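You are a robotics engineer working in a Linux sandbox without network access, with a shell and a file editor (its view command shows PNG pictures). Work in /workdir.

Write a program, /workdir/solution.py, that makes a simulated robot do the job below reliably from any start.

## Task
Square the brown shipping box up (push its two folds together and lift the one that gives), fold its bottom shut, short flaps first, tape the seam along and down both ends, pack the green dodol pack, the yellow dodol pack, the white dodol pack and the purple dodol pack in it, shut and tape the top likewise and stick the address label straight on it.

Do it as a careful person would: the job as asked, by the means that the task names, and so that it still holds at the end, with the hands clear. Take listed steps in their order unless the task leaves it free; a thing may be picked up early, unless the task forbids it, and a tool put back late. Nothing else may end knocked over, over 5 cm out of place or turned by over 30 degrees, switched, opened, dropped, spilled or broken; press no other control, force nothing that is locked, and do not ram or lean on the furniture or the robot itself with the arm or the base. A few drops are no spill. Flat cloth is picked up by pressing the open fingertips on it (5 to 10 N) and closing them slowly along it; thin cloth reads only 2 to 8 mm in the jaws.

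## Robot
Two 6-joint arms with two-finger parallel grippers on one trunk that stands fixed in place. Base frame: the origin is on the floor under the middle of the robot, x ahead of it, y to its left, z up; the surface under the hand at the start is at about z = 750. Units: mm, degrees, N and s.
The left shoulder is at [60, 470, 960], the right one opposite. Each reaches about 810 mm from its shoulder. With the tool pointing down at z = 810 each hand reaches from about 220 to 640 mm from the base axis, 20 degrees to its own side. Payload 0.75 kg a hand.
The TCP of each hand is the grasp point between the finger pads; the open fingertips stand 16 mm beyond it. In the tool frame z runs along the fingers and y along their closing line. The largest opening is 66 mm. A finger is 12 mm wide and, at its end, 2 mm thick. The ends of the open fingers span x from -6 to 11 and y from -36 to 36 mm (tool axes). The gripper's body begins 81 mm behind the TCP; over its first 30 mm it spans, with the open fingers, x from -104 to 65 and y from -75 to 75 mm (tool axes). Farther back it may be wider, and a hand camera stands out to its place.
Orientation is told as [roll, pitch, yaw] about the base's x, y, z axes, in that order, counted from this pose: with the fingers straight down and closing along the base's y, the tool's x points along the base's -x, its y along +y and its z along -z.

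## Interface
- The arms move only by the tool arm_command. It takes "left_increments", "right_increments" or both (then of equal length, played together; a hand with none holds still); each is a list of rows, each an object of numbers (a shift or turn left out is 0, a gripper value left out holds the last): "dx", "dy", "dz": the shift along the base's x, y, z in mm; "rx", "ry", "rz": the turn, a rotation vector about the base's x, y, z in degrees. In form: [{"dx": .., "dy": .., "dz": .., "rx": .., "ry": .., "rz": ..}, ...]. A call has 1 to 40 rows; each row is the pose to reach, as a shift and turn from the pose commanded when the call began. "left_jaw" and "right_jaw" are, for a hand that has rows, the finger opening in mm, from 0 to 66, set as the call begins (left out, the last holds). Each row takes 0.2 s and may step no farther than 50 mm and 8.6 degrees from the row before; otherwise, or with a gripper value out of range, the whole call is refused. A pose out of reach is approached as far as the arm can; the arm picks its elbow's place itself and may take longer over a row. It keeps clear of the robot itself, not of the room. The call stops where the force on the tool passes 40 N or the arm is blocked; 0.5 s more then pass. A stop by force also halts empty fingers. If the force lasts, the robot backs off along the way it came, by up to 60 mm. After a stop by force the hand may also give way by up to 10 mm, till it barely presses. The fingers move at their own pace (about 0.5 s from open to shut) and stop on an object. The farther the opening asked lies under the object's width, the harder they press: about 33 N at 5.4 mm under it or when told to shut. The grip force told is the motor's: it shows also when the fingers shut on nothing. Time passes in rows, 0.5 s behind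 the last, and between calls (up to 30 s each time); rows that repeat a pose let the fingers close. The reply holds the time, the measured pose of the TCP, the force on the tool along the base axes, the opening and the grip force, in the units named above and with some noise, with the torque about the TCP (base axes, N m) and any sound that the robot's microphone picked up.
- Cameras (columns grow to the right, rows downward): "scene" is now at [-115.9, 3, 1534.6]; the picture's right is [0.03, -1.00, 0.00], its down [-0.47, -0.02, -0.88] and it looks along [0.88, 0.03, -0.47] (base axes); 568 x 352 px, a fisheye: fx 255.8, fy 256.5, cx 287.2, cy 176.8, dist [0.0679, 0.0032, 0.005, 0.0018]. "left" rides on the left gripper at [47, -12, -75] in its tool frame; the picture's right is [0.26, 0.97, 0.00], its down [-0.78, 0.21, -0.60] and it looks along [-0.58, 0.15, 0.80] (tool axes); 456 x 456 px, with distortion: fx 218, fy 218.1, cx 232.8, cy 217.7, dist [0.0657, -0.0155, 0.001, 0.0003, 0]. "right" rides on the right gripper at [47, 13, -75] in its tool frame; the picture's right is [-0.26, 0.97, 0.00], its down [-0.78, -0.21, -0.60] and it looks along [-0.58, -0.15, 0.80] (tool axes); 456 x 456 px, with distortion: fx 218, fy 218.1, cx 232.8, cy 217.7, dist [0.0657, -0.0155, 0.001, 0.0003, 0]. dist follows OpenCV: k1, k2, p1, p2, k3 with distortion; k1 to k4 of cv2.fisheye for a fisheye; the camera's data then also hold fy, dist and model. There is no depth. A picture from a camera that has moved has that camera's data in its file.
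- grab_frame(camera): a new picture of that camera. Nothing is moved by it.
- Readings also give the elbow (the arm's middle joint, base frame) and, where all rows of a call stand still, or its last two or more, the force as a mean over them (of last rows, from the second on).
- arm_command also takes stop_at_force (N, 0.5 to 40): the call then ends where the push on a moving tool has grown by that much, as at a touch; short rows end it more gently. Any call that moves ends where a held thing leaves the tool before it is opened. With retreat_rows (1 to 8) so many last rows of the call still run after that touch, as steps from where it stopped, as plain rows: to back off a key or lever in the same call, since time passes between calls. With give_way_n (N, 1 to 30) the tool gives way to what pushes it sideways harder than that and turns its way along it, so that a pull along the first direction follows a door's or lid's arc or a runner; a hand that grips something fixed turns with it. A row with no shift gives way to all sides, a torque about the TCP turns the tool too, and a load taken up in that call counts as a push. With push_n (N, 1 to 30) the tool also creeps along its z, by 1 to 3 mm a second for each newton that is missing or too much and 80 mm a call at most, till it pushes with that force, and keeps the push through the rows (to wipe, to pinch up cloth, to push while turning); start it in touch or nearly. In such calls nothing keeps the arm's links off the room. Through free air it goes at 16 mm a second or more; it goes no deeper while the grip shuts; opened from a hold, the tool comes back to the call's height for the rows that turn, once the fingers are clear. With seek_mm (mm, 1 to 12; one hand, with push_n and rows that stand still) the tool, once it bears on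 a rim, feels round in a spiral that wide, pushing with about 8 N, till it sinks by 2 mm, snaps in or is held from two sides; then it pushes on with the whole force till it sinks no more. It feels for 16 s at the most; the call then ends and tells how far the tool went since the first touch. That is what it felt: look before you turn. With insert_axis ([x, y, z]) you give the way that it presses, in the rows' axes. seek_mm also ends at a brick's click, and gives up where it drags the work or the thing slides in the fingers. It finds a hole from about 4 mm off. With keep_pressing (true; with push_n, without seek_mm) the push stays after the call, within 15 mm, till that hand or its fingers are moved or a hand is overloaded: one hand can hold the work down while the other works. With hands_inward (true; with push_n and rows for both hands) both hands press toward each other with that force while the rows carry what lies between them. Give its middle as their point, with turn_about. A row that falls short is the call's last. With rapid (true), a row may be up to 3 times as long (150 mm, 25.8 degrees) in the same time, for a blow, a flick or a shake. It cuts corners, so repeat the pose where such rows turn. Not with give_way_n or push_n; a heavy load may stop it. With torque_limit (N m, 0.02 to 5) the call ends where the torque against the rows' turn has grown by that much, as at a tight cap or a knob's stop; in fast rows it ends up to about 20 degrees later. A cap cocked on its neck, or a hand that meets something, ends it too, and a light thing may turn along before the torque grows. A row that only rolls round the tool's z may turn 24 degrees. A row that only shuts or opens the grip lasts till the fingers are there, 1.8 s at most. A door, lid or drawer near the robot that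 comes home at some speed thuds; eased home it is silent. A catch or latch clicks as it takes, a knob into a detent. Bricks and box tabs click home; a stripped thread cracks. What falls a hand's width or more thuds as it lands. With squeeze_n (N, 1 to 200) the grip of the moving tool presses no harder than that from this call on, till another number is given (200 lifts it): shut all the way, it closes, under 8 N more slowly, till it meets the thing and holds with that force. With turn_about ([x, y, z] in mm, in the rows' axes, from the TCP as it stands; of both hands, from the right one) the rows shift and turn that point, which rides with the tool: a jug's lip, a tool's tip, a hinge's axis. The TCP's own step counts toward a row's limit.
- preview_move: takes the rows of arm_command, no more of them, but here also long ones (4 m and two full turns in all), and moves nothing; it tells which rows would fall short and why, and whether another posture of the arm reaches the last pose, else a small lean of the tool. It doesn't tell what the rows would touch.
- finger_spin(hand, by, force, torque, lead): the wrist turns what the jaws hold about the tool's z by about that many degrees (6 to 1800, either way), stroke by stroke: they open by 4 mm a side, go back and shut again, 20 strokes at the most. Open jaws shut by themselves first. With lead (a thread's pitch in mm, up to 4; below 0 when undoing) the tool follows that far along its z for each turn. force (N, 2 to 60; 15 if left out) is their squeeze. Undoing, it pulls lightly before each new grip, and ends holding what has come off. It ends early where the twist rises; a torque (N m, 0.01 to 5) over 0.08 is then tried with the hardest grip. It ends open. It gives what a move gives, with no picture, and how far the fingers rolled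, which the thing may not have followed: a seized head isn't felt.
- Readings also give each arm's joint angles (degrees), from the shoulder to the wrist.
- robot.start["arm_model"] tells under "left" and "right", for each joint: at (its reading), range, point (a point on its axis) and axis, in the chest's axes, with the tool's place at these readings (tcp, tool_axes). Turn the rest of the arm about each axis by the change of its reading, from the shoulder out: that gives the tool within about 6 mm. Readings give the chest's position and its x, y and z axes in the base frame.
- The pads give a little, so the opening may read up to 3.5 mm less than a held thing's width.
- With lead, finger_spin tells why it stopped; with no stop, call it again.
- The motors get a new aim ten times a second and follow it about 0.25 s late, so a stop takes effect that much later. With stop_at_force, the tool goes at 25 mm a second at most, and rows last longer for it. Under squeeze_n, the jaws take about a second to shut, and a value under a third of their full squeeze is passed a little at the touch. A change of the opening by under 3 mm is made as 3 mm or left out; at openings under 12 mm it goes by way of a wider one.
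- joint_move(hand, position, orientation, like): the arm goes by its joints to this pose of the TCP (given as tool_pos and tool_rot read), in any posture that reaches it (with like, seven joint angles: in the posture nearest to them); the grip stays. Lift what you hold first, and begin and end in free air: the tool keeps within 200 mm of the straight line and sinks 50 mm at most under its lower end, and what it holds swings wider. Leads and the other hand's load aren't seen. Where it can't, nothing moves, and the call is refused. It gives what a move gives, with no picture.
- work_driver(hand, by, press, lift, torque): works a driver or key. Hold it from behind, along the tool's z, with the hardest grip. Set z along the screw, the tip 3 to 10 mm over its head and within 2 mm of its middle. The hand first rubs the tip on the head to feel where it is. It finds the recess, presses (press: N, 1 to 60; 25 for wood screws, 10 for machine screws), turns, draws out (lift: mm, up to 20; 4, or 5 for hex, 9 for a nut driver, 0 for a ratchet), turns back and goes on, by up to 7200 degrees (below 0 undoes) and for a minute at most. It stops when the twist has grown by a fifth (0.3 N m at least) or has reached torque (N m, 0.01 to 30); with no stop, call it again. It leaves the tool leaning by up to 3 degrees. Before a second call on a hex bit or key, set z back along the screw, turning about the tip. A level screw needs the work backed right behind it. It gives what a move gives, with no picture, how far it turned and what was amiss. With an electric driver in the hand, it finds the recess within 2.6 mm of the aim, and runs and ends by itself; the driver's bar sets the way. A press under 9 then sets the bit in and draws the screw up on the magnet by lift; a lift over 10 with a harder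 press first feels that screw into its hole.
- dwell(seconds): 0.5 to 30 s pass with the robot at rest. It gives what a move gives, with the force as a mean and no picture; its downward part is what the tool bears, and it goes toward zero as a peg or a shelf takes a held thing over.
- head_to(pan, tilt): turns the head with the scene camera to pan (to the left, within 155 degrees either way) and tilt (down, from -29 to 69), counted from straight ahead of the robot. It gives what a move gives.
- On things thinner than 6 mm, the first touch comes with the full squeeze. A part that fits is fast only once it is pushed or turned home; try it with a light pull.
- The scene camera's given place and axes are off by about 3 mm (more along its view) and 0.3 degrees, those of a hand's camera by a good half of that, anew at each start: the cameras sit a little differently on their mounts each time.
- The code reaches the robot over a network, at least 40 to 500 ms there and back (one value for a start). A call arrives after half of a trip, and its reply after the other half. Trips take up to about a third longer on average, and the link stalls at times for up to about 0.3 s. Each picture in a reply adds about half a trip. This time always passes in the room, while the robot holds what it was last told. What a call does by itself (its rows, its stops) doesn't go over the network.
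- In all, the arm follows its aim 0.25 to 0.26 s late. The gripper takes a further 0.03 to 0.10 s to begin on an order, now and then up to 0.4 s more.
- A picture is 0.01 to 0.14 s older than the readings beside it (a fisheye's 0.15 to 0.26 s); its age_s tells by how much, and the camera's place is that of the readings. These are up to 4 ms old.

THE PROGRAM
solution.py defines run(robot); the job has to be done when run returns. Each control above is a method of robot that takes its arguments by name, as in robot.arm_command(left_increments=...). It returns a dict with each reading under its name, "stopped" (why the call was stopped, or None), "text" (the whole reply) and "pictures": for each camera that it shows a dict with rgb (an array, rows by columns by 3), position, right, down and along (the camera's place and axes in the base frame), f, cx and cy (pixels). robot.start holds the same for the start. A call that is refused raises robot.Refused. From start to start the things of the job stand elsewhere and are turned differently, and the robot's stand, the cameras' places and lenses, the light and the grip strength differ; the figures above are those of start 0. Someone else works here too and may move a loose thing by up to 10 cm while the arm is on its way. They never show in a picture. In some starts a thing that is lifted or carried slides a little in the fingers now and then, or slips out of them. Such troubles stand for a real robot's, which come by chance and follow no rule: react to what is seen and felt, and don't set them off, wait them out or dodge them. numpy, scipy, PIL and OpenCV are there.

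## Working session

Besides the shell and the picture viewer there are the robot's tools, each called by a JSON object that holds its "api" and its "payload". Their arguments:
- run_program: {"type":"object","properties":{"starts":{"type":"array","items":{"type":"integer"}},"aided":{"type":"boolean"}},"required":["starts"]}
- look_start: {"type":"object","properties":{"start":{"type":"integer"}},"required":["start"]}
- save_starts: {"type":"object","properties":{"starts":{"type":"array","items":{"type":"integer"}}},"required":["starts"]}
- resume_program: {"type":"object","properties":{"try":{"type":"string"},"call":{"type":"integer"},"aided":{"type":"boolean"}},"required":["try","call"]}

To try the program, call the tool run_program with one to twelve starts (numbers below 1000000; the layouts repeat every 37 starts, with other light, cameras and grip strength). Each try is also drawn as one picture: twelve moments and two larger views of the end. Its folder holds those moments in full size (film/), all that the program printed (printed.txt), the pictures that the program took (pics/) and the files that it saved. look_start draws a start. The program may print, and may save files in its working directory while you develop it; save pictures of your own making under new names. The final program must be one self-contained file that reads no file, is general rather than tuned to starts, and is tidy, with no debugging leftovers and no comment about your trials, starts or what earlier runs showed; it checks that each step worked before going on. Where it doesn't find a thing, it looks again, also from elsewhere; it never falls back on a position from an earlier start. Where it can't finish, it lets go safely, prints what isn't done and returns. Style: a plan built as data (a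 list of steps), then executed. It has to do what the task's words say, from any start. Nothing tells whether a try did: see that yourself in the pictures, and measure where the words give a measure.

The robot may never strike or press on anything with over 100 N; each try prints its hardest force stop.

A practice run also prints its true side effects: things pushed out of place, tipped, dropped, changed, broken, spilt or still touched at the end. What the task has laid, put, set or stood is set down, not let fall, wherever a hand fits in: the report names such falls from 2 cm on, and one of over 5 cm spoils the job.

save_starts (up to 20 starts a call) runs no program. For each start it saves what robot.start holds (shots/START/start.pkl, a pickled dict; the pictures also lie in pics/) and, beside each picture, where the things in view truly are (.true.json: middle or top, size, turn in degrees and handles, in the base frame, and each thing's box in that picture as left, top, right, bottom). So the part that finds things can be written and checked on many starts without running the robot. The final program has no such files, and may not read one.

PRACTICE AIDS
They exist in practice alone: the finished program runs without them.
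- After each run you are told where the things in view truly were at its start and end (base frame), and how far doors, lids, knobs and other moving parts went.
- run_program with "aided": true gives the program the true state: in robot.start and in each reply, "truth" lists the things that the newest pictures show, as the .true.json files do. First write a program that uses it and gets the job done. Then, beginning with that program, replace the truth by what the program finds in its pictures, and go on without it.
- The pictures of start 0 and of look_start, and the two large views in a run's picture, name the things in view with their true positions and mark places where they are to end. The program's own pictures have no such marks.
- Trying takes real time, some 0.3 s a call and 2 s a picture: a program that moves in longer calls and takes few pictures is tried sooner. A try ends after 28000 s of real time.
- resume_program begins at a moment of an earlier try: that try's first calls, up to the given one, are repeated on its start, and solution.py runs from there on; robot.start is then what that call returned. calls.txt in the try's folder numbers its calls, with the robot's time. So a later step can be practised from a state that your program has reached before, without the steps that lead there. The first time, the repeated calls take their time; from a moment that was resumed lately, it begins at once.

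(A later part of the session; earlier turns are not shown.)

{"api": "run_program", "payload": {"starts": [86,88,89,90,91,92,93,94,95,96,97,104]}}

```text
start 86: the program ran to its end; ended at 1483 s after 494 calls; force stops 0; side effects: none; picture: runs/120_start86/film.png
truly, at the start (base frame, mm): green dodol pack middle [293.0, 187.0, 768.0], turned 151.0 degrees; brown shipping box inside top [410.0, -121.0, 833.0], turned -98.0 degrees; yellow dodol pack middle [353.0, 93.0, 768.0], turned 17.0 degrees; white dodol pack middle [464.0, 102.0, 768.0], turned 0.0 degrees; purple dodol pack middle [584.0, 51.0, 768.0], turned -11.0 degrees; address label middle [573.0, 181.0, 825.0], turned -94.0 degrees; brown shipping box left bottom flap middle [372.0, -85.0, 758.0], turned to 0.0 degrees (shut 90.0, open 0.0); brown shipping box left wall middle [456.0, -97.0, 758.0], turned to 2.0 degrees (shut 90.0, open 0.0); brown shipping box front bottom flap middle [364.0, -114.0, 752.0], turned to 0.0 degrees (shut 90.0, open 0.0); brown shipping box left top flap middle [540.0, -109.0, 758.0], turned to 0.0 degrees (shut 90.0, open 0.0); brown shipping box front top flap middle [539.0, -139.0, 752.0], turned to 0.0 degrees (shut 90.0, open 0.0); brown shipping box back bottom flap middle [341.0, -272.0, 761.0], turned to 0.0 degrees (shut 90.0, open 0.0); brown shipping box back wall middle [429.0, -285.0, 761.0], turned to 178.0 degrees (shut 90.0, open 0.0); brown shipping box back top flap middle [517.0, -297.0, 761.0], turned to 0.0 degrees (shut 90.0, open 0.0); label feeder middle [611.0, 178.0, 787.0], turned -94.0 degrees; shipping box leaflet middle [789.0, -215.0, 883.0], turned -95.0 degrees
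truly, at the end (base frame, mm): brown shipping box middle [413.0, 35.0, 800.0], turned -25.0 degrees; address label middle [393.0, -7.0, 850.0], turned -114.0 degrees; red tape gun middle [476.0, -495.0, 779.0], turned 14.0 degrees
truly, parts that move: brown shipping box left bottom flap turns from 90 (shut) to 0 (open) degrees: 0 at the start, 0 to 146 on the way, 89.7 at the end; brown shipping box left wall turns from 90 (shut) to 0 (open) degrees: 2 at the start, 2 to 135 on the way, 88.3 at the end; brown shipping box front bottom flap turns from 90 (shut) to 0 (open) degrees: 0 at the start, -2.4 to 90.3 on the way, 90 at the end; brown shipping box left top flap turns from 90 (shut) to 0 (open) degrees: 0 at the start, 0 to 100.2 on the way, 89.9 at the end; brown shipping box front top flap turns from 90 (shut) to 0 (open) degrees: 0 at the start, -32.8 to 90.7 on the way, 90.2 at the end; brown shipping box back bottom flap turns from 90 (shut) to 0 (open) degrees: 0 at the start, -2 to 90.3 on the way, 90 at the end; brown shipping box back wall turns from 90 (shut) to 0 (open) degrees: 178 at the start, 45 to 178 on the way, 91.7 at the end; brown shipping box back top flap turns from 90 (shut) to 0 (open) degrees: 0 at the start, -36.9 to 90.3 on the way, 90.2 at the end
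The box is packed, taped and labelled.

start 88: the program ran to its end; ended at 1597 s after 502 calls; force stops 0; side effects: none; picture: runs/120_start88/film.png
truly, at the start (base frame, mm): green dodol pack middle [397.0, 142.0, 768.0], turned 112.0 degrees; brown shipping box inside top [485.0, -153.0, 833.0], turned -112.0 degrees; yellow dodol pack middle [388.0, 28.0, 768.0], turned 52.0 degrees; white dodol pack middle [498.0, 151.0, 768.0], turned -127.0 degrees; purple dodol pack middle [524.0, 14.0, 768.0], turned 6.0 degrees; address label middle [657.0, 94.0, 825.0], turned -76.0 degrees; brown shipping box front bottom flap middle [442.0, -136.0, 752.0], turned to 0.0 degrees (shut 90.0, open 0.0); brown shipping box left bottom flap middle [457.0, -109.0, 758.0], turned to 0.0 degrees (shut 90.0, open 0.0); brown shipping box back bottom flap middle [382.0, -284.0, 761.0], turned to 0.0 degrees (shut 90.0, open 0.0); brown shipping box left wall middle [536.0, -141.0, 758.0], turned to 2.0 degrees (shut 90.0, open 0.0); brown shipping box back wall middle [465.0, -317.0, 761.0], turned to 178.0 degrees (shut 90.0, open 0.0); brown shipping box left top flap middle [615.0, -173.0, 758.0], turned to 0.0 degrees (shut 90.0, open 0.0); brown shipping box front top flap middle [607.0, -202.0, 752.0], turned to 0.0 degrees (shut 90.0, open 0.0); brown shipping box back top flap middle [547.0, -350.0, 761.0], turned to 0.0 degrees (shut 90.0, open 0.0); label feeder middle [694.0, 103.0, 787.0], turned -76.0 degrees; shipping box leaflet middle [810.0, -223.0, 883.0], turned -86.0 degrees
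truly, at the end (base frame, mm): brown shipping box middle [415.0, 32.0, 800.0], turned -27.0 degrees; address label middle [397.0, -7.0, 850.0], turned -119.0 degrees
truly, parts that move: brown shipping box front bottom flap turns from 90 (shut) to 0 (open) degrees: 0 at the start, -2.5 to 90.3 on the way, 90 at the end; brown shipping box left bottom flap turns from 90 (shut) to 0 (open) degrees: 0 at the start, 0 to 145.5 on the way, 89.7 at the end; brown shipping box back bottom flap turns from 90 (shut) to 0 (open) degrees: 0 at the start, -2.2 to 90.3 on the way, 90 at the end; brown shipping box left wall turns from 90 (shut) to 0 (open) degrees: 2 at the start, 2 to 135 on the way, 88.4 at the end; brown shipping box back wall turns from 90 (shut) to 0 (open) degrees: 178 at the start, 45 to 178 on the way, 91.6 at the end; brown shipping box left top flap turns from 90 (shut) to 0 (open) degrees: 0 at the start, 0 to 99.8 on the way, 90 at the end; brown shipping box front top flap turns from 90 (shut) to 0 (open) degrees: 0 at the start, -33.5 to 90.7 on the way, 90.3 at the end; brown shipping box back top flap turns from 90 (shut) to 0 (open) degrees: 0 at the start, -33.9 to 90.3 on the way, 90.2 at the end
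The box is packed, taped and labelled.

start 89: the program ran to its end; ended at 1497 s after 497 calls; force stops 0; side effects: none; picture: runs/120_start89/film.png
truly, at the start (base frame, mm): brown shipping box middle [485.0, -92.0, 752.0], turned -82.0 degrees; green dodol pack middle [331.0, 198.0, 768.0], turned 13.0 degrees; brown shipping box inside top [443.0, -98.0, 833.0], turned -82.0 degrees; yellow dodol pack middle [312.0, 89.0, 768.0], turned 13.0 degrees; white dodol pack middle [480.0, 191.0, 768.0], turned -143.0 degrees; purple dodol pack middle [454.0, 89.0, 768.0], turned -29.0 degrees; address label middle [616.0, 117.0, 825.0], turned -74.0 degrees; brown shipping box left bottom flap middle [396.0, -75.0, 758.0], turned to 0.0 degrees (shut 90.0, open 0.0); brown shipping box front bottom flap middle [397.0, -105.0, 752.0], turned to 0.0 degrees (shut 90.0, open 0.0); brown shipping box left wall middle [480.0, -62.0, 758.0], turned to 2.0 degrees (shut 90.0, open 0.0); brown shipping box back bottom flap middle [420.0, -263.0, 761.0], turned to 0.0 degrees (shut 90.0, open 0.0); label feeder middle [652.0, 127.0, 787.0], turned -74.0 degrees; brown shipping box back wall middle [508.0, -250.0, 761.0], turned to 178.0 degrees (shut 90.0, open 0.0); brown shipping box left top flap middle [564.0, -50.0, 758.0], turned to 0.0 degrees (shut 90.0, open 0.0); brown shipping box front top flap middle [573.0, -79.0, 752.0], turned to 0.0 degrees (shut 90.0, open 0.0)
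truly, at the end (base frame, mm): brown shipping box middle [409.0, 31.0, 800.0], turned -26.0 degrees; address label middle [389.0, -11.0, 850.0], turned -117.0 degrees; red tape gun middle [519.0, -489.0, 779.0], turned 19.0 degrees
truly, parts that move: brown shipping box left bottom flap turns from 90 (shut) to 0 (open) degrees: 0 at the start, 0 to 145.9 on the way, 89.7 at the end; brown shipping box front bottom flap turns from 90 (shut) to 0 (open) degrees: 0 at the start, -2.3 to 90.3 on the way, 90 at the end; brown shipping box left wall turns from 90 (shut) to 0 (open) degrees: 2 at the start, 2 to 135 on the way, 87.9 at the end; brown shipping box back bottom flap turns from 90 (shut) to 0 (open) degrees: 0 at the start, -2.1 to 90.3 on the way, 90 at the end; brown shipping box back wall turns from 90 (shut) to 0 (open) degrees: 178 at the start, 45 to 178 on the way, 92.1 at the end; brown shipping box left top flap turns from 90 (shut) to 0 (open) degrees: 0 at the start, 0 to 99.4 on the way, 90 at the end; brown shipping box front top flap turns from 90 (shut) to 0 (open) degrees: 0 at the start, -32.7 to 90.5 on the way, 90.3 at the end; brown shipping box back top flap turns from 90 (shut) to 0 (open) degrees: 0 at the start, -35.1 to 90.3 on the way, 90.2 at the end
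The box is packed, taped and labelled.

start 90: the program ran to its end; ended at 1473 s after 510 calls; force stops 0; side effects: none; picture: runs/120_start90/film.png
truly, at the start (base frame, mm): brown shipping box middle [490.0, -77.0, 752.0], turned -95.0 degrees; green dodol pack middle [387.0, 149.0, 768.0], turned 138.0 degrees; brown shipping box inside top [448.0, -74.0, 833.0], turned -95.0 degrees; yellow dodol pack middle [331.0, 26.0, 768.0], turned -101.0 degrees; white dodol pack middle [515.0, 188.0, 768.0], turned 14.0 degrees; purple dodol pack middle [498.0, 98.0, 768.0], turned 6.0 degrees; address label middle [636.0, 154.0, 825.0], turned -106.0 degrees; brown shipping box back bottom flap middle [388.0, -229.0, 761.0], turned to 0.0 degrees (shut 90.0, open 0.0); brown shipping box front bottom flap middle [402.0, -70.0, 752.0], turned to 0.0 degrees (shut 90.0, open 0.0); brown shipping box back wall middle [477.0, -237.0, 761.0], turned to 178.0 degrees (shut 90.0, open 0.0); brown shipping box left bottom flap middle [408.0, -40.0, 758.0], turned to 0.0 degrees (shut 90.0, open 0.0); brown shipping box left wall middle [493.0, -47.0, 758.0], turned to 2.0 degrees (shut 90.0, open 0.0); brown shipping box back top flap middle [565.0, -244.0, 761.0], turned to 0.0 degrees (shut 90.0, open 0.0); brown shipping box front top flap middle [579.0, -85.0, 752.0], turned to 0.0 degrees (shut 90.0, open 0.0); brown shipping box left top flap middle [577.0, -54.0, 758.0], turned to 0.0 degrees (shut 90.0, open 0.0); label feeder middle [672.0, 144.0, 787.0], turned -106.0 degrees
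truly, at the end (base frame, mm): brown shipping box middle [415.0, 36.0, 800.0], turned -25.0 degrees; address label middle [398.0, -5.0, 850.0], turned -115.0 degrees
truly, parts that move: brown shipping box back bottom flap turns from 90 (shut) to 0 (open) degrees: 0 at the start, -2 to 90.3 on the way, 90 at the end; brown shipping box front bottom flap turns from 90 (shut) to 0 (open) degrees: 0 at the start, -2.3 to 90.3 on the way, 90 at the end; brown shipping box back wall turns from 90 (shut) to 0 (open) degrees: 178 at the start, 45 to 178 on the way, 92.2 at the end; brown shipping box left bottom flap turns from 90 (shut) to 0 (open) degrees: 0 at the start, 0 to 145.2 on the way, 89.7 at the end; brown shipping box left wall turns from 90 (shut) to 0 (open) degrees: 2 at the start, 2 to 135 on the way, 87.8 at the end; brown shipping box back top flap turns from 90 (shut) to 0 (open) degrees: 0 at the start, -33.9 to 90.3 on the way, 90.2 at the end; brown shipping box front top flap turns from 90 (shut) to 0 (open) degrees: 0 at the start, -33.2 to 90.5 on the way, 90.3 at the end; brown shipping box left top flap turns from 90 (shut) to 0 (open) degrees: 0 at the start, 0 to 99.8 on the way, 90 at the end
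The box is packed, taped and labelled.

start 91: the program ran to its end; ended at 1555 s after 495 calls; force stops 0; side effects: none; picture: runs/120_start91/film.png
truly, at the start (base frame, mm): brown shipping box middle [440.0, -47.0, 752.0], turned -90.0 degrees; green dodol pack middle [330.0, 243.0, 768.0], turned -3.0 degrees; brown shipping box inside top [398.0, -47.0, 833.0], turned -90.0 degrees; yellow dodol pack middle [316.0, 149.0, 768.0], turned -81.0 degrees; white dodol pack middle [472.0, 262.0, 768.0], turned -142.0 degrees; purple dodol pack middle [474.0, 147.0, 768.0], turned -30.0 degrees; address label middle [563.0, 208.0, 825.0], turned -90.0 degrees; brown shipping box left bottom flap middle [355.0, -17.0, 758.0], turned to 0.0 degrees (shut 90.0, open 0.0); brown shipping box front bottom flap middle [351.0, -47.0, 752.0], turned to 0.0 degrees (shut 90.0, open 0.0); brown shipping box left wall middle [440.0, -17.0, 758.0], turned to 2.0 degrees (shut 90.0, open 0.0); label feeder middle [601.0, 208.0, 787.0], turned -90.0 degrees; brown shipping box back bottom flap middle [351.0, -207.0, 761.0], turned to 0.0 degrees (shut 90.0, open 0.0); brown shipping box left top flap middle [525.0, -17.0, 758.0], turned to 0.0 degrees (shut 90.0, open 0.0); brown shipping box back wall middle [440.0, -207.0, 761.0], turned to 178.0 degrees (shut 90.0, open 0.0); brown shipping box front top flap middle [529.0, -47.0, 752.0], turned to 0.0 degrees (shut 90.0, open 0.0); brown shipping box back top flap middle [529.0, -207.0, 761.0], turned to 0.0 degrees (shut 90.0, open 0.0)
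truly, at the end (base frame, mm): brown shipping box middle [422.0, 31.0, 800.0], turned -26.0 degrees; address label middle [402.0, -11.0, 850.0], turned -116.0 degrees; red tape gun middle [459.0, -452.0, 779.0], turned 9.0 degrees
truly, parts that move: brown shipping box left bottom flap turns from 90 (shut) to 0 (open) degrees: 0 at the start, 0 to 146.4 on the way, 89.7 at the end; brown shipping box front bottom flap turns from 90 (shut) to 0 (open) degrees: 0 at the start, -2.4 to 90.3 on the way, 90 at the end; brown shipping box left wall turns from 90 (shut) to 0 (open) degrees: 2 at the start, 2 to 135 on the way, 87.7 at the end; brown shipping box back bottom flap turns from 90 (shut) to 0 (open) degrees: 0 at the start, -2 to 90.3 on the way, 90 at the end; brown shipping box left top flap turns from 90 (shut) to 0 (open) degrees: 0 at the start, 0 to 99.3 on the way, 90 at the end; brown shipping box back wall turns from 90 (shut) to 0 (open) degrees: 178 at the start, 45 to 178 on the way, 92.3 at the end; brown shipping box front top flap turns from 90 (shut) to 0 (open) degrees: 0 at the start, -32.8 to 90.5 on the way, 90.3 at the end; brown shipping box back top flap turns from 90 (shut) to 0 (open) degrees: 0 at the start, -36.5 to 90.3 on the way, 90.2 at the end
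The box is packed, taped and labelled.

start 92: the program ran to its end; ended at 1818 s after 509 calls; force stops 0; side effects: none; picture: runs/120_start92/film.png
truly, at the start (base frame, mm): green dodol pack middle [380.0, 142.0, 768.0], turned -3.0 degrees; brown shipping box inside top [484.0, -136.0, 833.0], turned -114.0 degrees; yellow dodol pack middle [391.0, 72.0, 768.0], turned -178.0 degrees; white dodol pack middle [498.0, 142.0, 768.0], turned 3.0 degrees; purple dodol pack middle [498.0, 48.0, 768.0], turned 6.0 degrees; address label middle [613.0, 107.0, 825.0], turned -90.0 degrees; brown shipping box back bottom flap middle [377.0, -263.0, 761.0], turned to 0.0 degrees (shut 90.0, open 0.0); brown shipping box front bottom flap middle [441.0, -117.0, 752.0], turned to 0.0 degrees (shut 90.0, open 0.0); brown shipping box back wall middle [458.0, -299.0, 761.0], turned to 178.0 degrees (shut 90.0, open 0.0); brown shipping box left bottom flap middle [457.0, -91.0, 758.0], turned to 0.0 degrees (shut 90.0, open 0.0); brown shipping box left wall middle [535.0, -125.0, 758.0], turned to 2.0 degrees (shut 90.0, open 0.0); brown shipping box back top flap middle [539.0, -335.0, 761.0], turned to 0.0 degrees (shut 90.0, open 0.0); brown shipping box front top flap middle [604.0, -189.0, 752.0], turned to 0.0 degrees (shut 90.0, open 0.0); brown shipping box left top flap middle [612.0, -160.0, 758.0], turned to 0.0 degrees (shut 90.0, open 0.0); label feeder middle [651.0, 108.0, 787.0], turned -90.0 degrees
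truly, at the end (base frame, mm): address label middle [388.0, -3.0, 850.0], turned -114.0 degrees; red tape gun middle [517.0, -550.0, 779.0], turned 10.0 degrees
truly, parts that move: brown shipping box back bottom flap turns from 90 (shut) to 0 (open) degrees: 0 at the start, -2 to 90.3 on the way, 90 at the end; brown shipping box front bottom flap turns from 90 (shut) to 0 (open) degrees: 0 at the start, -2.2 to 90.3 on the way, 90 at the end; brown shipping box back wall turns from 90 (shut) to 0 (open) degrees: 178 at the start, 45 to 178 on the way, 92.4 at the end; brown shipping box left bottom flap turns from 90 (shut) to 0 (open) degrees: 0 at the start, 0 to 146 on the way, 89.7 at the end; brown shipping box left wall turns from 90 (shut) to 0 (open) degrees: 2 at the start, 2 to 135 on the way, 87.6 at the end; brown shipping box back top flap turns from 90 (shut) to 0 (open) degrees: 0 at the start, -34.7 to 90.3 on the way, 90.2 at the end; brown shipping box front top flap turns from 90 (shut) to 0 (open) degrees: 0 at the start, -32.5 to 90.5 on the way, 90.3 at the end; brown shipping box left top flap turns from 90 (shut) to 0 (open) degrees: 0 at the start, 0 to 99.6 on the way, 90 at the end
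The box is packed, taped and labelled.

start 93: the program ran to its end; ended at 1517 s after 536 calls; force stops 0; side effects: none; picture: runs/120_start93/film.png
truly, at the start (base frame, mm): brown shipping box middle [448.0, -110.0, 752.0], turned -72.0 degrees; green dodol pack middle [579.0, 98.0, 768.0], turned -106.0 degrees; brown shipping box inside top [408.0, -123.0, 833.0], turned -72.0 degrees; yellow dodol pack middle [356.0, 136.0, 768.0], turned 172.0 degrees; white dodol pack middle [512.0, 193.0, 768.0], turned 3.0 degrees; purple dodol pack middle [493.0, 93.0, 768.0], turned -104.0 degrees; address label middle [669.0, 146.0, 825.0], turned -102.0 degrees; brown shipping box left bottom flap middle [358.0, -108.0, 758.0], turned to 0.0 degrees (shut 90.0, open 0.0); brown shipping box front bottom flap middle [363.0, -138.0, 752.0], turned to 0.0 degrees (shut 90.0, open 0.0); brown shipping box left wall middle [438.0, -81.0, 758.0], turned to 2.0 degrees (shut 90.0, open 0.0); brown shipping box left top flap middle [519.0, -55.0, 758.0], turned to 0.0 degrees (shut 90.0, open 0.0); brown shipping box front top flap middle [532.0, -82.0, 752.0], turned to 0.0 degrees (shut 90.0, open 0.0); brown shipping box back bottom flap middle [413.0, -290.0, 761.0], turned to 0.0 degrees (shut 90.0, open 0.0); brown shipping box back wall middle [498.0, -262.0, 761.0], turned to 178.0 degrees (shut 90.0, open 0.0); brown shipping box back top flap middle [582.0, -234.0, 761.0], turned to 0.0 degrees (shut 90.0, open 0.0)
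truly, at the end (base frame, mm): brown shipping box middle [402.0, 39.0, 800.0], turned -23.0 degrees; address label middle [383.0, -5.0, 850.0], turned -112.0 degrees; red tape gun middle [514.0, -501.0, 779.0], turned -16.0 degrees
truly, parts that move: brown shipping box left bottom flap turns from 90 (shut) to 0 (open) degrees: 0 at the start, 0 to 147.3 on the way, 89.7 at the end; brown shipping box front bottom flap turns from 90 (shut) to 0 (open) degrees: 0 at the start, -2.3 to 90.3 on the way, 90 at the end; brown shipping box left wall turns from 90 (shut) to 0 (open) degrees: 2 at the start, 2 to 135 on the way, 87.6 at the end; brown shipping box left top flap turns from 90 (shut) to 0 (open) degrees: 0 at the start, 0 to 99.6 on the way, 90 at the end; brown shipping box front top flap turns from 90 (shut) to 0 (open) degrees: 0 at the start, -32.7 to 90.5 on the way, 90.3 at the end; brown shipping box back bottom flap turns from 90 (shut) to 0 (open) degrees: 0 at the start, -2 to 90.3 on the way, 90 at the end; brown shipping box back wall turns from 90 (shut) to 0 (open) degrees: 178 at the start, 45 to 178 on the way, 92.4 at the end; brown shipping box back top flap turns from 90 (shut) to 0 (open) degrees: 0 at the start, -36 to 90.3 on the way, 90.2 at the end
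The box is packed, taped and labelled.

start 94: the program ran to its end; ended at 1477 s after 500 calls; force stops 0; side effects: none; picture: runs/120_start94/film.png
truly, at the start (base frame, mm): brown shipping box middle [432.0, -9.0, 752.0], turned -85.0 degrees; green dodol pack middle [311.0, 299.0, 768.0], turned 112.0 degrees; brown shipping box inside top [390.0, -12.0, 833.0], turned -85.0 degrees; yellow dodol pack middle [347.0, 173.0, 768.0], turned 86.0 degrees; white dodol pack middle [416.0, 289.0, 768.0], turned -13.0 degrees; purple dodol pack middle [472.0, 182.0, 768.0], turned -49.0 degrees; address label middle [576.0, 194.0, 825.0], turned -87.0 degrees; brown shipping box left bottom flap middle [344.0, 14.0, 758.0], turned to 0.0 degrees (shut 90.0, open 0.0); brown shipping box front bottom flap middle [343.0, -16.0, 752.0], turned to 0.0 degrees (shut 90.0, open 0.0); brown shipping box left wall middle [429.0, 21.0, 758.0], turned to 2.0 degrees (shut 90.0, open 0.0); brown shipping box back bottom flap middle [356.0, -175.0, 761.0], turned to 0.0 degrees (shut 90.0, open 0.0); brown shipping box back wall middle [444.0, -168.0, 761.0], turned to 178.0 degrees (shut 90.0, open 0.0); brown shipping box left top flap middle [514.0, 28.0, 758.0], turned to 0.0 degrees (shut 90.0, open 0.0); brown shipping box front top flap middle [520.0, -2.0, 752.0], turned to 0.0 degrees (shut 90.0, open 0.0); brown shipping box back top flap middle [533.0, -161.0, 761.0], turned to 0.0 degrees (shut 90.0, open 0.0); label feeder middle [614.0, 196.0, 787.0], turned -87.0 degrees
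truly, at the end (base frame, mm): brown shipping box middle [413.0, 28.0, 800.0], turned -26.0 degrees; address label middle [392.0, -16.0, 850.0], turned -115.0 degrees; dodol bar middle [388.0, -672.0, 769.0], turned -87.0 degrees; dodol bar middle [322.0, -672.0, 769.0], turned -90.0 degrees; small plastic board middle [355.0, -672.0, 754.0], turned -90.0 degrees
truly, parts that move: brown shipping box left bottom flap turns from 90 (shut) to 0 (open) degrees: 0 at the start, 0 to 145.2 on the way, 89.7 at the end; brown shipping box front bottom flap turns from 90 (shut) to 0 (open) degrees: 0 at the start, -2.3 to 90.3 on the way, 90 at the end; brown shipping box left wall turns from 90 (shut) to 0 (open) degrees: 2 at the start, 2 to 135 on the way, 88.3 at the end; brown shipping box back bottom flap turns from 90 (shut) to 0 (open) degrees: 0 at the start, -2 to 90.3 on the way, 90 at the end; brown shipping box back wall turns from 90 (shut) to 0 (open) degrees: 178 at the start, 45 to 178 on the way, 91.7 at the end; brown shipping box left top flap turns from 90 (shut) to 0 (open) degrees: 0 at the start, 0 to 99.6 on the way, 90 at the end; brown shipping box front top flap turns from 90 (shut) to 0 (open) degrees: 0 at the start, -34.2 to 90.6 on the way, 90.3 at the end; brown shipping box back top flap turns from 90 (shut) to 0 (open) degrees: 0 at the start, -37.8 to 90.3 on the way, 90.2 at the end
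The box is packed, taped and labelled.

start 95: the program ran to its end; ended at 1696 s after 585 calls; force stops 0; side effects: twist bar was pushed out of place; order yam is still touched; picture: runs/120_start95/film.png
truly, at the start (base frame, mm): brown shipping box middle [436.0, 28.0, 752.0], turned -81.0 degrees; green dodol pack middle [316.0, 300.0, 768.0], turned 13.0 degrees; brown shipping box inside top [394.0, 22.0, 833.0], turned -81.0 degrees; yellow dodol pack middle [302.0, 164.0, 768.0], turned 3.0 degrees; white dodol pack middle [447.0, 279.0, 768.0], turned -177.0 degrees; purple dodol pack middle [429.0, 208.0, 768.0], turned -8.0 degrees; address label middle [587.0, 253.0, 825.0], turned -110.0 degrees; brown shipping box left bottom flap middle [348.0, 45.0, 758.0], turned to 0.0 degrees (shut 90.0, open 0.0); brown shipping box front bottom flap middle [348.0, 15.0, 752.0], turned to 0.0 degrees (shut 90.0, open 0.0); brown shipping box left wall middle [432.0, 58.0, 758.0], turned to 2.0 degrees (shut 90.0, open 0.0); brown shipping box back bottom flap middle [372.0, -143.0, 761.0], turned to 0.0 degrees (shut 90.0, open 0.0); brown shipping box back wall middle [460.0, -130.0, 761.0], turned to 178.0 degrees (shut 90.0, open 0.0); brown shipping box left top flap middle [516.0, 71.0, 758.0], turned to 0.0 degrees (shut 90.0, open 0.0); brown shipping box front top flap middle [524.0, 41.0, 752.0], turned to 0.0 degrees (shut 90.0, open 0.0); brown shipping box back top flap middle [548.0, -117.0, 761.0], turned to 0.0 degrees (shut 90.0, open 0.0); label feeder middle [623.0, 240.0, 787.0], turned -110.0 degrees
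truly, at the end (base frame, mm): brown shipping box middle [417.0, 31.0, 800.0], turned -26.0 degrees; green dodol pack middle [431.0, -67.0, 775.0], turned -25.0 degrees; brown shipping box inside top [382.0, -43.0, 758.0], turned -26.0 degrees; yellow dodol pack middle [350.0, -25.0, 775.0], turned -26.0 degrees; white dodol pack middle [435.0, -68.0, 811.0], turned -23.0 degrees; purple dodol pack middle [-41.0, 211.0, 851.0], turned -90.0 degrees; address label middle [587.0, 253.0, 825.0], turned -110.0 degrees; dodol bar middle [383.0, -675.0, 768.0], turned -85.0 degrees; dodol bar middle [331.0, -678.0, 771.0], turned -110.0 degrees; small plastic board middle [355.0, -673.0, 754.0], turned -90.0 degrees; red tape gun middle [484.0, -379.0, 779.0], turned 24.0 degrees
truly, parts that move: brown shipping box left bottom flap turns from 90 (shut) to 0 (open) degrees: 0 at the start, 0 to 145.9 on the way, 89.9 at the end; brown shipping box front bottom flap turns from 90 (shut) to 0 (open) degrees: 0 at the start, -2.2 to 90.3 on the way, 90.2 at the end; brown shipping box left wall turns from 90 (shut) to 0 (open) degrees: 2 at the start, 2 to 135 on the way, 88.3 at the end; brown shipping box back bottom flap turns from 90 (shut) to 0 (open) degrees: 0 at the start, -2 to 90.3 on the way, 90.2 at the end; brown shipping box back wall turns from 90 (shut) to 0 (open) degrees: 178 at the start, 45 to 178 on the way, 91.7 at the end; brown shipping box left top flap turns from 90 (shut) to 0 (open) degrees: 0 at the start, 0 to 0 on the way, -0 at the end; brown shipping box front top flap turns from 90 (shut) to 0 (open) degrees: 0 at the start, -31.9 to 5.8 on the way, -16 at the end; brown shipping box back top flap turns from 90 (shut) to 0 (open) degrees: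 0 at the start, -35 to 0.8 on the way, -18 at the end
Trying to pack the white pack: the white pack is not in its place in the box.
Trying to pack the white pack: the white pack is not square between the fingers.
Trying to pack the white pack: cannot get the fingers round the white pack.
Trying to pack the white pack: the white pack is not square between the fingers.
Trying to pack the white pack: cannot get the fingers round the white pack.
Trying to pack the white pack: the white pack is not square between the fingers.
Trying to pack the white pack: cannot keep track of the white.
Trying to pack the white pack: the white pack is not square between the fingers.
Not done: pack the white pack; pack the purple pack; shut and tape the top; lay the label on the lid; press the label down

start 96: the program ran to its end; ended at 1470 s after 514 calls; force stops 0; side effects: none; picture: runs/120_start96/film.png
truly, at the start (base frame, mm): brown shipping box middle [379.0, -24.0, 752.0], turned -87.0 degrees; green dodol pack middle [344.0, 249.0, 768.0], turned 8.0 degrees; brown shipping box inside top [337.0, -27.0, 833.0], turned -87.0 degrees; yellow dodol pack middle [331.0, 154.0, 768.0], turned 48.0 degrees; white dodol pack middle [487.0, 247.0, 768.0], turned -4.0 degrees; purple dodol pack middle [471.0, 138.0, 768.0], turned -8.0 degrees; address label middle [577.0, 103.0, 825.0], turned -64.0 degrees; brown shipping box back bottom flap middle [300.0, -189.0, 761.0], turned to 0.0 degrees (shut 90.0, open 0.0); brown shipping box back wall middle [388.0, -184.0, 761.0], turned to 178.0 degrees (shut 90.0, open 0.0); brown shipping box front bottom flap middle [290.0, -30.0, 752.0], turned to 0.0 degrees (shut 90.0, open 0.0); brown shipping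 box left bottom flap middle [292.0, 1.0, 758.0], turned to 0.0 degrees (shut 90.0, open 0.0); brown shipping box left wall middle [377.0, 6.0, 758.0], turned to 2.0 degrees (shut 90.0, open 0.0); brown shipping box back top flap middle [477.0, -179.0, 761.0], turned to 0.0 degrees (shut 90.0, open 0.0); brown shipping box front top flap middle [467.0, -19.0, 752.0], turned to 0.0 degrees (shut 90.0, open 0.0); brown shipping box left top flap middle [462.0, 11.0, 758.0], turned to 0.0 degrees (shut 90.0, open 0.0); label feeder middle [611.0, 120.0, 787.0], turned -64.0 degrees
truly, at the end (base frame, mm): brown shipping box middle [421.0, -44.0, 800.0], turned -24.0 degrees; address label middle [404.0, -86.0, 850.0], turned -115.0 degrees; red tape gun middle [446.0, -411.0, 779.0], turned -9.0 degrees
truly, parts that move: brown shipping box back bottom flap turns from 90 (shut) to 0 (open) degrees: 0 at the start, -4.7 to 90.3 on the way, 90 at the end; brown shipping box back wall turns from 90 (shut) to 0 (open) degrees: 178 at the start, 45 to 178 on the way, 91.3 at the end; brown shipping box front bottom flap turns from 90 (shut) to 0 (open) degrees: 0 at the start, -2.3 to 90.3 on the way, 90 at the end; brown shipping box left bottom flap turns from 90 (shut) to 0 (open) degrees: 0 at the start, 0 to 145.7 on the way, 89.7 at the end; brown shipping box left wall turns from 90 (shut) to 0 (open) degrees: 2 at the start, 2 to 135 on the way, 88.7 at the end; brown shipping box back top flap turns from 90 (shut) to 0 (open) degrees: 0 at the start, -35.3 to 90.3 on the way, 90.2 at the end; brown shipping box front top flap turns from 90 (shut) to 0 (open) degrees: 0 at the start, -31.3 to 90.7 on the way, 90.3 at the end; brown shipping box left top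 flap turns from 90 (shut) to 0 (open) degrees: 0 at the start, 0 to 99.6 on the way, 90 at the end
The box is packed, taped and labelled.

start 97: the program ran to its end; ended at 1886 s after 602 calls; force stops 0; side effects: none; picture: runs/120_start97/film.png
truly, at the start (base frame, mm): green dodol pack middle [356.0, 9.0, 768.0], turned -4.0 degrees; brown shipping box inside top [464.0, -260.0, 833.0], turned -113.0 degrees; yellow dodol pack middle [351.0, -77.0, 768.0], turned 147.0 degrees; white dodol pack middle [537.0, 68.0, 768.0], turned 2.0 degrees; purple dodol pack middle [508.0, -9.0, 768.0], turned 167.0 degrees; address label middle [629.0, -71.0, 825.0], turned -64.0 degrees; brown shipping box left bottom flap middle [437.0, -215.0, 758.0], turned to 0.0 degrees (shut 90.0, open 0.0); brown shipping box front bottom flap middle [421.0, -242.0, 752.0], turned to 0.0 degrees (shut 90.0, open 0.0); brown shipping box back bottom flap middle [358.0, -388.0, 761.0], turned to 0.0 degrees (shut 90.0, open 0.0); brown shipping box left wall middle [515.0, -249.0, 758.0], turned to 2.0 degrees (shut 90.0, open 0.0); brown shipping box back wall middle [440.0, -424.0, 761.0], turned to 178.0 degrees (shut 90.0, open 0.0); label feeder middle [663.0, -54.0, 787.0], turned -64.0 degrees; brown shipping box left top flap middle [593.0, -283.0, 758.0], turned to 0.0 degrees (shut 90.0, open 0.0); brown shipping box front top flap middle [585.0, -312.0, 752.0], turned to 0.0 degrees (shut 90.0, open 0.0); brown shipping box back top flap middle [521.0, -459.0, 761.0], turned to 0.0 degrees (shut 90.0, open 0.0)
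truly, at the end (base frame, mm): brown shipping box middle [418.0, 34.0, 800.0], turned -24.0 degrees; address label middle [402.0, -7.0, 850.0], turned -113.0 degrees
truly, parts that move: brown shipping box left bottom flap turns from 90 (shut) to 0 (open) degrees: 0 at the start, 0 to 145.6 on the way, 89.7 at the end; brown shipping box front bottom flap turns from 90 (shut) to 0 (open) degrees: 0 at the start, -2.2 to 90.3 on the way, 90 at the end; brown shipping box back bottom flap turns from 90 (shut) to 0 (open) degrees: 0 at the start, -4.8 to 90.3 on the way, 90 at the end; brown shipping box left wall turns from 90 (shut) to 0 (open) degrees: 2 at the start, 2 to 135 on the way, 89.5 at the end; brown shipping box back wall turns from 90 (shut) to 0 (open) degrees: 178 at the start, 45 to 178 on the way, 90.5 at the end; brown shipping box left top flap turns from 90 (shut) to 0 (open) degrees: 0 at the start, 0 to 99.6 on the way, 89.9 at the end; brown shipping box front top flap turns from 90 (shut) to 0 (open) degrees: 0 at the start, -30.7 to 90.8 on the way, 90.2 at the end; brown shipping box back top flap turns from 90 (shut) to 0 (open) degrees: 0 at the start, -32.7 to 90.3 on the way, 90.2 at the end
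Trying to put the packs aside: a move was stopped: stopped in row 7 (left hand): the held thing left the tool; the commanded pose is now the measured one.
Trying to put the packs aside: a move was stopped: stopped in row 6 (left hand): the held thing left the tool; the commanded pose is now the measured one.
Trying to shut and tape the bottom: a move was stopped: stopped in row 19 (right hand): the held thing left the tool; the commanded pose is now the measured one.
Trying to shut and tape the top: a move was stopped: stopped in row 11 (right hand): the held thing left the tool; the commanded pose is now the measured one.
The box is packed, taped and labelled.

start 104: the program ran to its end; ended at 1621 s after 513 calls; force stops 0; side effects: none; picture: runs/120_start104/film.png
truly, at the start (base frame, mm): brown shipping box middle [416.0, -146.0, 752.0], turned -65.0 degrees; green dodol pack middle [291.0, 175.0, 768.0], turned -92.0 degrees; brown shipping box inside top [378.0, -164.0, 833.0], turned -65.0 degrees; yellow dodol pack middle [306.0, 61.0, 768.0], turned 36.0 degrees; white dodol pack middle [495.0, 168.0, 768.0], turned -12.0 degrees; purple dodol pack middle [407.0, 102.0, 768.0], turned -87.0 degrees; address label middle [622.0, 124.0, 825.0], turned -70.0 degrees; brown shipping box left bottom flap middle [327.0, -155.0, 758.0], turned to 0.0 degrees (shut 90.0, open 0.0); brown shipping box front bottom flap middle [336.0, -184.0, 752.0], turned to 0.0 degrees (shut 90.0, open 0.0); brown shipping box left wall middle [403.0, -119.0, 758.0], turned to 2.0 degrees (shut 90.0, open 0.0); brown shipping box left top flap middle [480.0, -82.0, 758.0], turned to 0.0 degrees (shut 90.0, open 0.0); brown shipping box front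 top flap middle [497.0, -108.0, 752.0], turned to 0.0 degrees (shut 90.0, open 0.0); brown shipping box back bottom flap middle [404.0, -328.0, 761.0], turned to 0.0 degrees (shut 90.0, open 0.0); brown shipping box back wall middle [485.0, -290.0, 761.0], turned to 178.0 degrees (shut 90.0, open 0.0); label feeder middle [658.0, 137.0, 787.0], turned -70.0 degrees
truly, at the end (base frame, mm): brown shipping box middle [419.0, 33.0, 800.0], turned -25.0 degrees; address label middle [398.0, -10.0, 850.0], turned -117.0 degrees; red tape gun middle [551.0, -530.0, 779.0], turned 6.0 degrees
truly, parts that move: brown shipping box left bottom flap turns from 90 (shut) to 0 (open) degrees: 0 at the start, 0 to 145.2 on the way, 89.7 at the end; brown shipping box front bottom flap turns from 90 (shut) to 0 (open) degrees: 0 at the start, -2.4 to 90.3 on the way, 90 at the end; brown shipping box left wall turns from 90 (shut) to 0 (open) degrees: 2 at the start, 2 to 135 on the way, 89.8 at the end; brown shipping box left top flap turns from 90 (shut) to 0 (open) degrees: 0 at the start, 0 to 99.6 on the way, 90 at the end; brown shipping box front top flap turns from 90 (shut) to 0 (open) degrees: 0 at the start, -33.1 to 90.9 on the way, 90.3 at the end; brown shipping box back bottom flap turns from 90 (shut) to 0 (open) degrees: 0 at the start, -2 to 90.3 on the way, 90 at the end; brown shipping box back wall turns from 90 (shut) to 0 (open) degrees: 178 at the start, 45 to 178 on the way, 90.3 at the end; brown shipping box back top flap turns from 90 (shut) to 0 (open) degrees: 0 at the start, -34.8 to 90.3 on the way, 90.2 at the end
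Trying to put the packs aside: a move was stopped: stopped in row 5 (left hand): the held thing left the tool; the commanded pose is now the measured one.
The box is packed, taped and labelled.
```

```bash
cd /workdir; ls runs/120_start95/pics | grep png | tr '\n' ' ' | tail -c 2300; echo; sed -n 1,135p prog/40_view.py
```

```text
ng 060_right.png 063_right.png 065_right.png 068_scene.png 072_left.png 074_left.png 076_left.png 086_left.png 089_scene.png 091_left.png 093_left.png 095_left.png 106_left.png 109_scene.png 111_left.png 113_left.png 115_left.png 127_left.png 129_scene.png 131_left.png 133_left.png 135_left.png 145_left.png 148_scene.png 150_right.png 151_scene.png 157_scene.png 166_left.png 167_right.png 168_scene.png 180_scene.png 184_left.png 185_right.png 186_scene.png 198_scene.png 202_right.png 203_scene.png 211_scene.png 217_left.png 218_right.png 219_scene.png 225_scene.png 229_right.png 230_scene.png 238_scene.png 243_left.png 244_right.png 245_scene.png 256_right.png 260_scene.png 262_scene.png 263_right.png 272_scene.png 273_right.png 277_scene.png 278_right.png 298_right.png 301_scene.png 303_right.png 309_left.png 310_right.png 311_scene.png 321_scene.png 325_right.png 326_scene.png 334_scene.png 338_left.png 339_right.png 340_scene.png 347_scene.png 350_left.png 352_scene.png 355_left.png 357_left.png 362_left.png 363_scene.png 369_left.png 371_left.png 374_scene.png 378_left.png 380_left.png 383_scene.png 387_left.png 389_left.png 392_scene.png 400_left.png 401_scene.png 407_left.png 410_left.png 413_scene.png 417_left.png 419_left.png 422_scene.png 426_left.png 428_left.png 431_scene.png 440_left.png 441_scene.png 447_left.png 451_scene.png 452_scene.png 455_right.png 457_scene.png 460_right.png 462_right.png 464_scene.png 466_right.png 468_right.png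 470_right.png 475_scene.png 478_right.png 479_right.png 481_right.png 484_right.png 486_scene.png 488_right.png 489_right.png 491_right.png 494_right.png 496_right.png 498_scene.png 500_right.png 501_right.png 508_scene.png 510_right.png 511_right.png 513_right.png 516_right.png 518_right.png 521_right.png 523_scene.png 525_right.png 526_right.png 534_scene.png 537_right.png 539_scene.png 541_right.png 543_right.png 546_right.png 548_right.png 551_right.png 558_scene.png 560_right.png 561_right.png 563_right.png 566_right.png 568_right.png 570_scene.png 572_right.png 574_scene.png 576_right.png 578_right.png 580_right.png 585_scene.png 588_right.png 590_right.png 592_right.png 594_scene.png 596_right.png 598_right.png 600_right.png 602_scene.png 604_right.png 608_scene.png 610_right.png 612_right.png 614_right.png 
# ---------------------------------------------------------------- pictures

BENCH_RGB = vec(95, 135, 168)
# Hue, its tolerance, and the ranges of saturation and brightness, once the bench's blue is made BENCH_RGB.
COLOURS = {"bench": (-127, 35, (0.2, 9), (25, 999)), "card": (60, 28, (0.1, 0.85), (35, 999)),
           "tape": (58, 18, (0.3, 9), (20, 999)), "red": (26, 18, (0.35, 9), (25, 999)),
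           "green": (148, 40, (0.25, 9), (25, 999)), "yellow": (86, 17, (0.26, 9), (45, 999)),
           "purple": (-56, 35, (0.25, 9), (25, 999)), "white": (0, 999, (-9, 0.26), (135, 999)),
           "slate": (0, 999, (-9, 0.27), (-99, 128)), "black": (0, 999, (-9, 0.3), (-99, 85)),
           "deck": (0, 999, (-9, 0.27), (-99, 165))}


def between(values, low, high, soft):
    return np.clip(np.minimum(values - low, high - values) / soft + 0.5, 0, 1)


def sample(image, pixels):
    """The image's values between its pixels."""
    flat = np.clip(pixels, -9, 9999).reshape(-1, 2).astype(np.float32)
    grid = np.resize(flat, (len(flat) // 1000 + 1, 1000, 2))
    values = cv2.remap(image, grid[..., 0], grid[..., 1], cv2.INTER_LINEAR, borderMode=cv2.BORDER_REPLICATE)
    return values.reshape((-1,) + image.shape[2:])[:len(flat)].reshape(pixels.shape[:-1] + image.shape[2:])


class View:
    """A picture with the lens and the pose (camera to base) it was taken with."""

    def __init__(self, picture, gains=np.ones(3)):
        axes = np.column_stack([picture["right"], picture["down"], picture["along"]])
        self.T = pose(Rotation.from_matrix(axes).as_matrix(), picture["position"])
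        self.f, self.c = vec(picture["f"], picture["fy"]), vec(picture["cx"], picture["cy"])
        self.dist, self.fisheye = np.asarray(picture["dist"], float), picture["model"] == "fisheye"
        rgb = cv2.GaussianBlur(np.asarray(picture["rgb"], np.float32), (0, 0), 0.6)
        blue = rgb[(rgb[..., 2] > 1.35 * rgb[..., 0]) & (rgb[..., 1] > 1.15 * rgb[..., 0]) & (rgb[..., 2] > 60)]
        self.gains = BENCH_RGB / np.median(blue, 0) if len(blue) > 6000 else gains
        self.rgb = rgb * self.gains.astype(np.float32)
        # What is overexposed has no colour of its own.
        burnt = np.clip((rgb.min(-1, keepdims=True) - 215) / 30, 0, 1)
        r, g, b = np.moveaxis(self.rgb * (1 - burnt) + 255 * burnt, -1, 0)
        self.brightness = (r + g + b) / 3
        self.hue = np.degrees(np.arctan2((r + g) / 2 - b, r - g))
        self.saturation = np.hypot((r + g) / 2 - b, r - g) / (self.brightness + 15)
        self.hidden = np.zeros(r.shape, np.float32)
        self.maps = {}

    @property
    def eye(self):
        return self.T[:3, 3]

    def likeness(self, colour):
        """For each pixel, from 0 to 1: does it have this colour?"""
        if colour not in self.maps:
            hue, tolerance, saturation, brightness = COLOURS[colour]
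            self.maps[colour] = (between(wrap(self.hue - hue), -tolerance, tolerance, 12)
                                 * between(self.saturation, *saturation, 0.12)
                                 * between(self.brightness, *brightness, 30))
        return self.maps[colour]

    def project(self, points):
        """Where points show; far outside the picture if they are behind the camera."""
        x, y, z = np.moveaxis(apply(inv(self.T), points), -1, 0)
        k = self.dist
        if self.fisheye:
            r = np.hypot(x, y) + 1e-9
            t = np.arctan2(r, z)
            s = t * (1 + k[0] * t ** 2 + k[1] * t ** 4 + k[2] * t ** 6 + k[3] * t ** 8) / r
            u, v = x * s, y * s
        else:
            x, y = x / np.maximum(z, 1e-3), y / np.maximum(z, 1e-3)
            r2 = np.minimum(x * x + y * y, 3.0)
            s = 1 + k[0] * r2 + k[1] * r2 ** 2 + k[4] * r2 ** 3
            u = x * s + 2 * k[2] * x * y + k[3] * (r2 + 2 * x * x)
            v = y * s + k[2] * (r2 + 2 * y * y) + 2 * k[3] * x * y
        return np.stack([u, v], -1) * self.f + self.c

    def rays(self, pixels):
        """Unit directions, in the base frame, that these pixels look along."""
        K = np.array([[self.f[0], 0, self.c[0]], [0, self.f[1], self.c[1]], [0, 0, 1]])
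        undistort = cv2.fisheye.undistortPoints if self.fisheye else cv2.undistortPoints
        xy = undistort(np.reshape(pixels, (-1, 1, 2)).astype(float), K, self.dist).reshape(-1, 2)
        d = np.c_[xy, np.ones(len(xy))] @ self.T[:3, :3].T
        return d / np.linalg.norm(d, axis=1, keepdims=True)

    def shows(self, pixels, border=3):
        """Whether these pixels are in the picture and free of the robot."""
        size = np.array(self.hidden.shape[::-1])
        return ((pixels >= border) & (pixels < size - 1 - border)).all(-1) & (sample(self.hidden, pixels) < 0.5)

    def covered(self, solids):
        """A coarse mask of the part of the picture that these solids cover."""
        rows, columns = self.hidden.shape
        grid = np.stack(np.meshgrid(np.arange(1.5, columns, 4), np.arange(1.5, rows, 4)), -1)
        mask = np.isfinite(solids.hits(self.eye, self.rays(grid))).any(1).reshape(grid.shape[:2])
        return cv2.resize(mask.astype(np.float32), (columns, rows), interpolation=cv2.INTER_LINEAR)


def tape_shows(view, lid, points):
    """Whether, at all these points in the lid's frame, a strip stands out from the card on both sides of it."""
    across = np.add.outer((0, -40, 40), range(-6, 7, 2))[..., None] * Y
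    pixels = view.project(apply(lid, points[:, None, None] + across))
    colours = np.ma.array(np.log(sample(view.rgb, pixels) + 5), mask=np.repeat(~view.shows(pixels)[..., None], 3, -1))
    strip, *flanks = np.moveaxis(np.ma.median(colours, axis=2), 1, 0)
    change = np.ma.array([strip - flank for flank in flanks])
    contrast = ((change - 0.6 * change.mean(-1, keepdims=True)) ** 2).sum(-1).min(0) ** 0.5
    return bool((contrast.filled(0) > 0.065).all())


def share_of(view, colour, points):
    """What part of these points, as far as they show, has this colour."""
    pixels = view.project(points)
    shown = view.shows(pixels)
    return sample(view.likeness(colour), pixels)[shown].sum() / max(shown.sum(), len(points) / 4)


def camera_pose(arm, eye, target, roll):
    """The tool pose whose camera stands at `eye` and has `target` in the part of its picture free of the fingers."""
    z = unit(target - eye)
    y = unit(cross(z, cross(unit(target - arm.shoulder + 150 * UP), z) + 0.3 * cross(UP, z)))
    R = np.column_stack([cross(y, z), y, z]) @ rot(UP, roll) @ rot(X, -20)
    return pose(R, eye) @ inv(CAMERA_IN_TOOL[arm.hand])


# ---------------------------------------------------------------- finding known shapes in pictures

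def search(view, solids, middle, radius, yaws, known, room):
    """Level poses near `middle` in which a thing explains the picture's colours, with their scores, the best first.

    `known` masks what other things cover.
    """
    points = solids.points(40)
    height, size = points[:, 2].mean(), np.linalg.norm(points - UP * points[:, 2].mean(), axis=1).max()
    pitch, ground = max(2.5, size / 32, radius / 140), "deck" if middle[2] > DECK_Z - 1 else "bench"

    def grid(half):
        steps = np.arange(-math.ceil(half / pitch), math.ceil(half / pitch) + 1) * pitch
```

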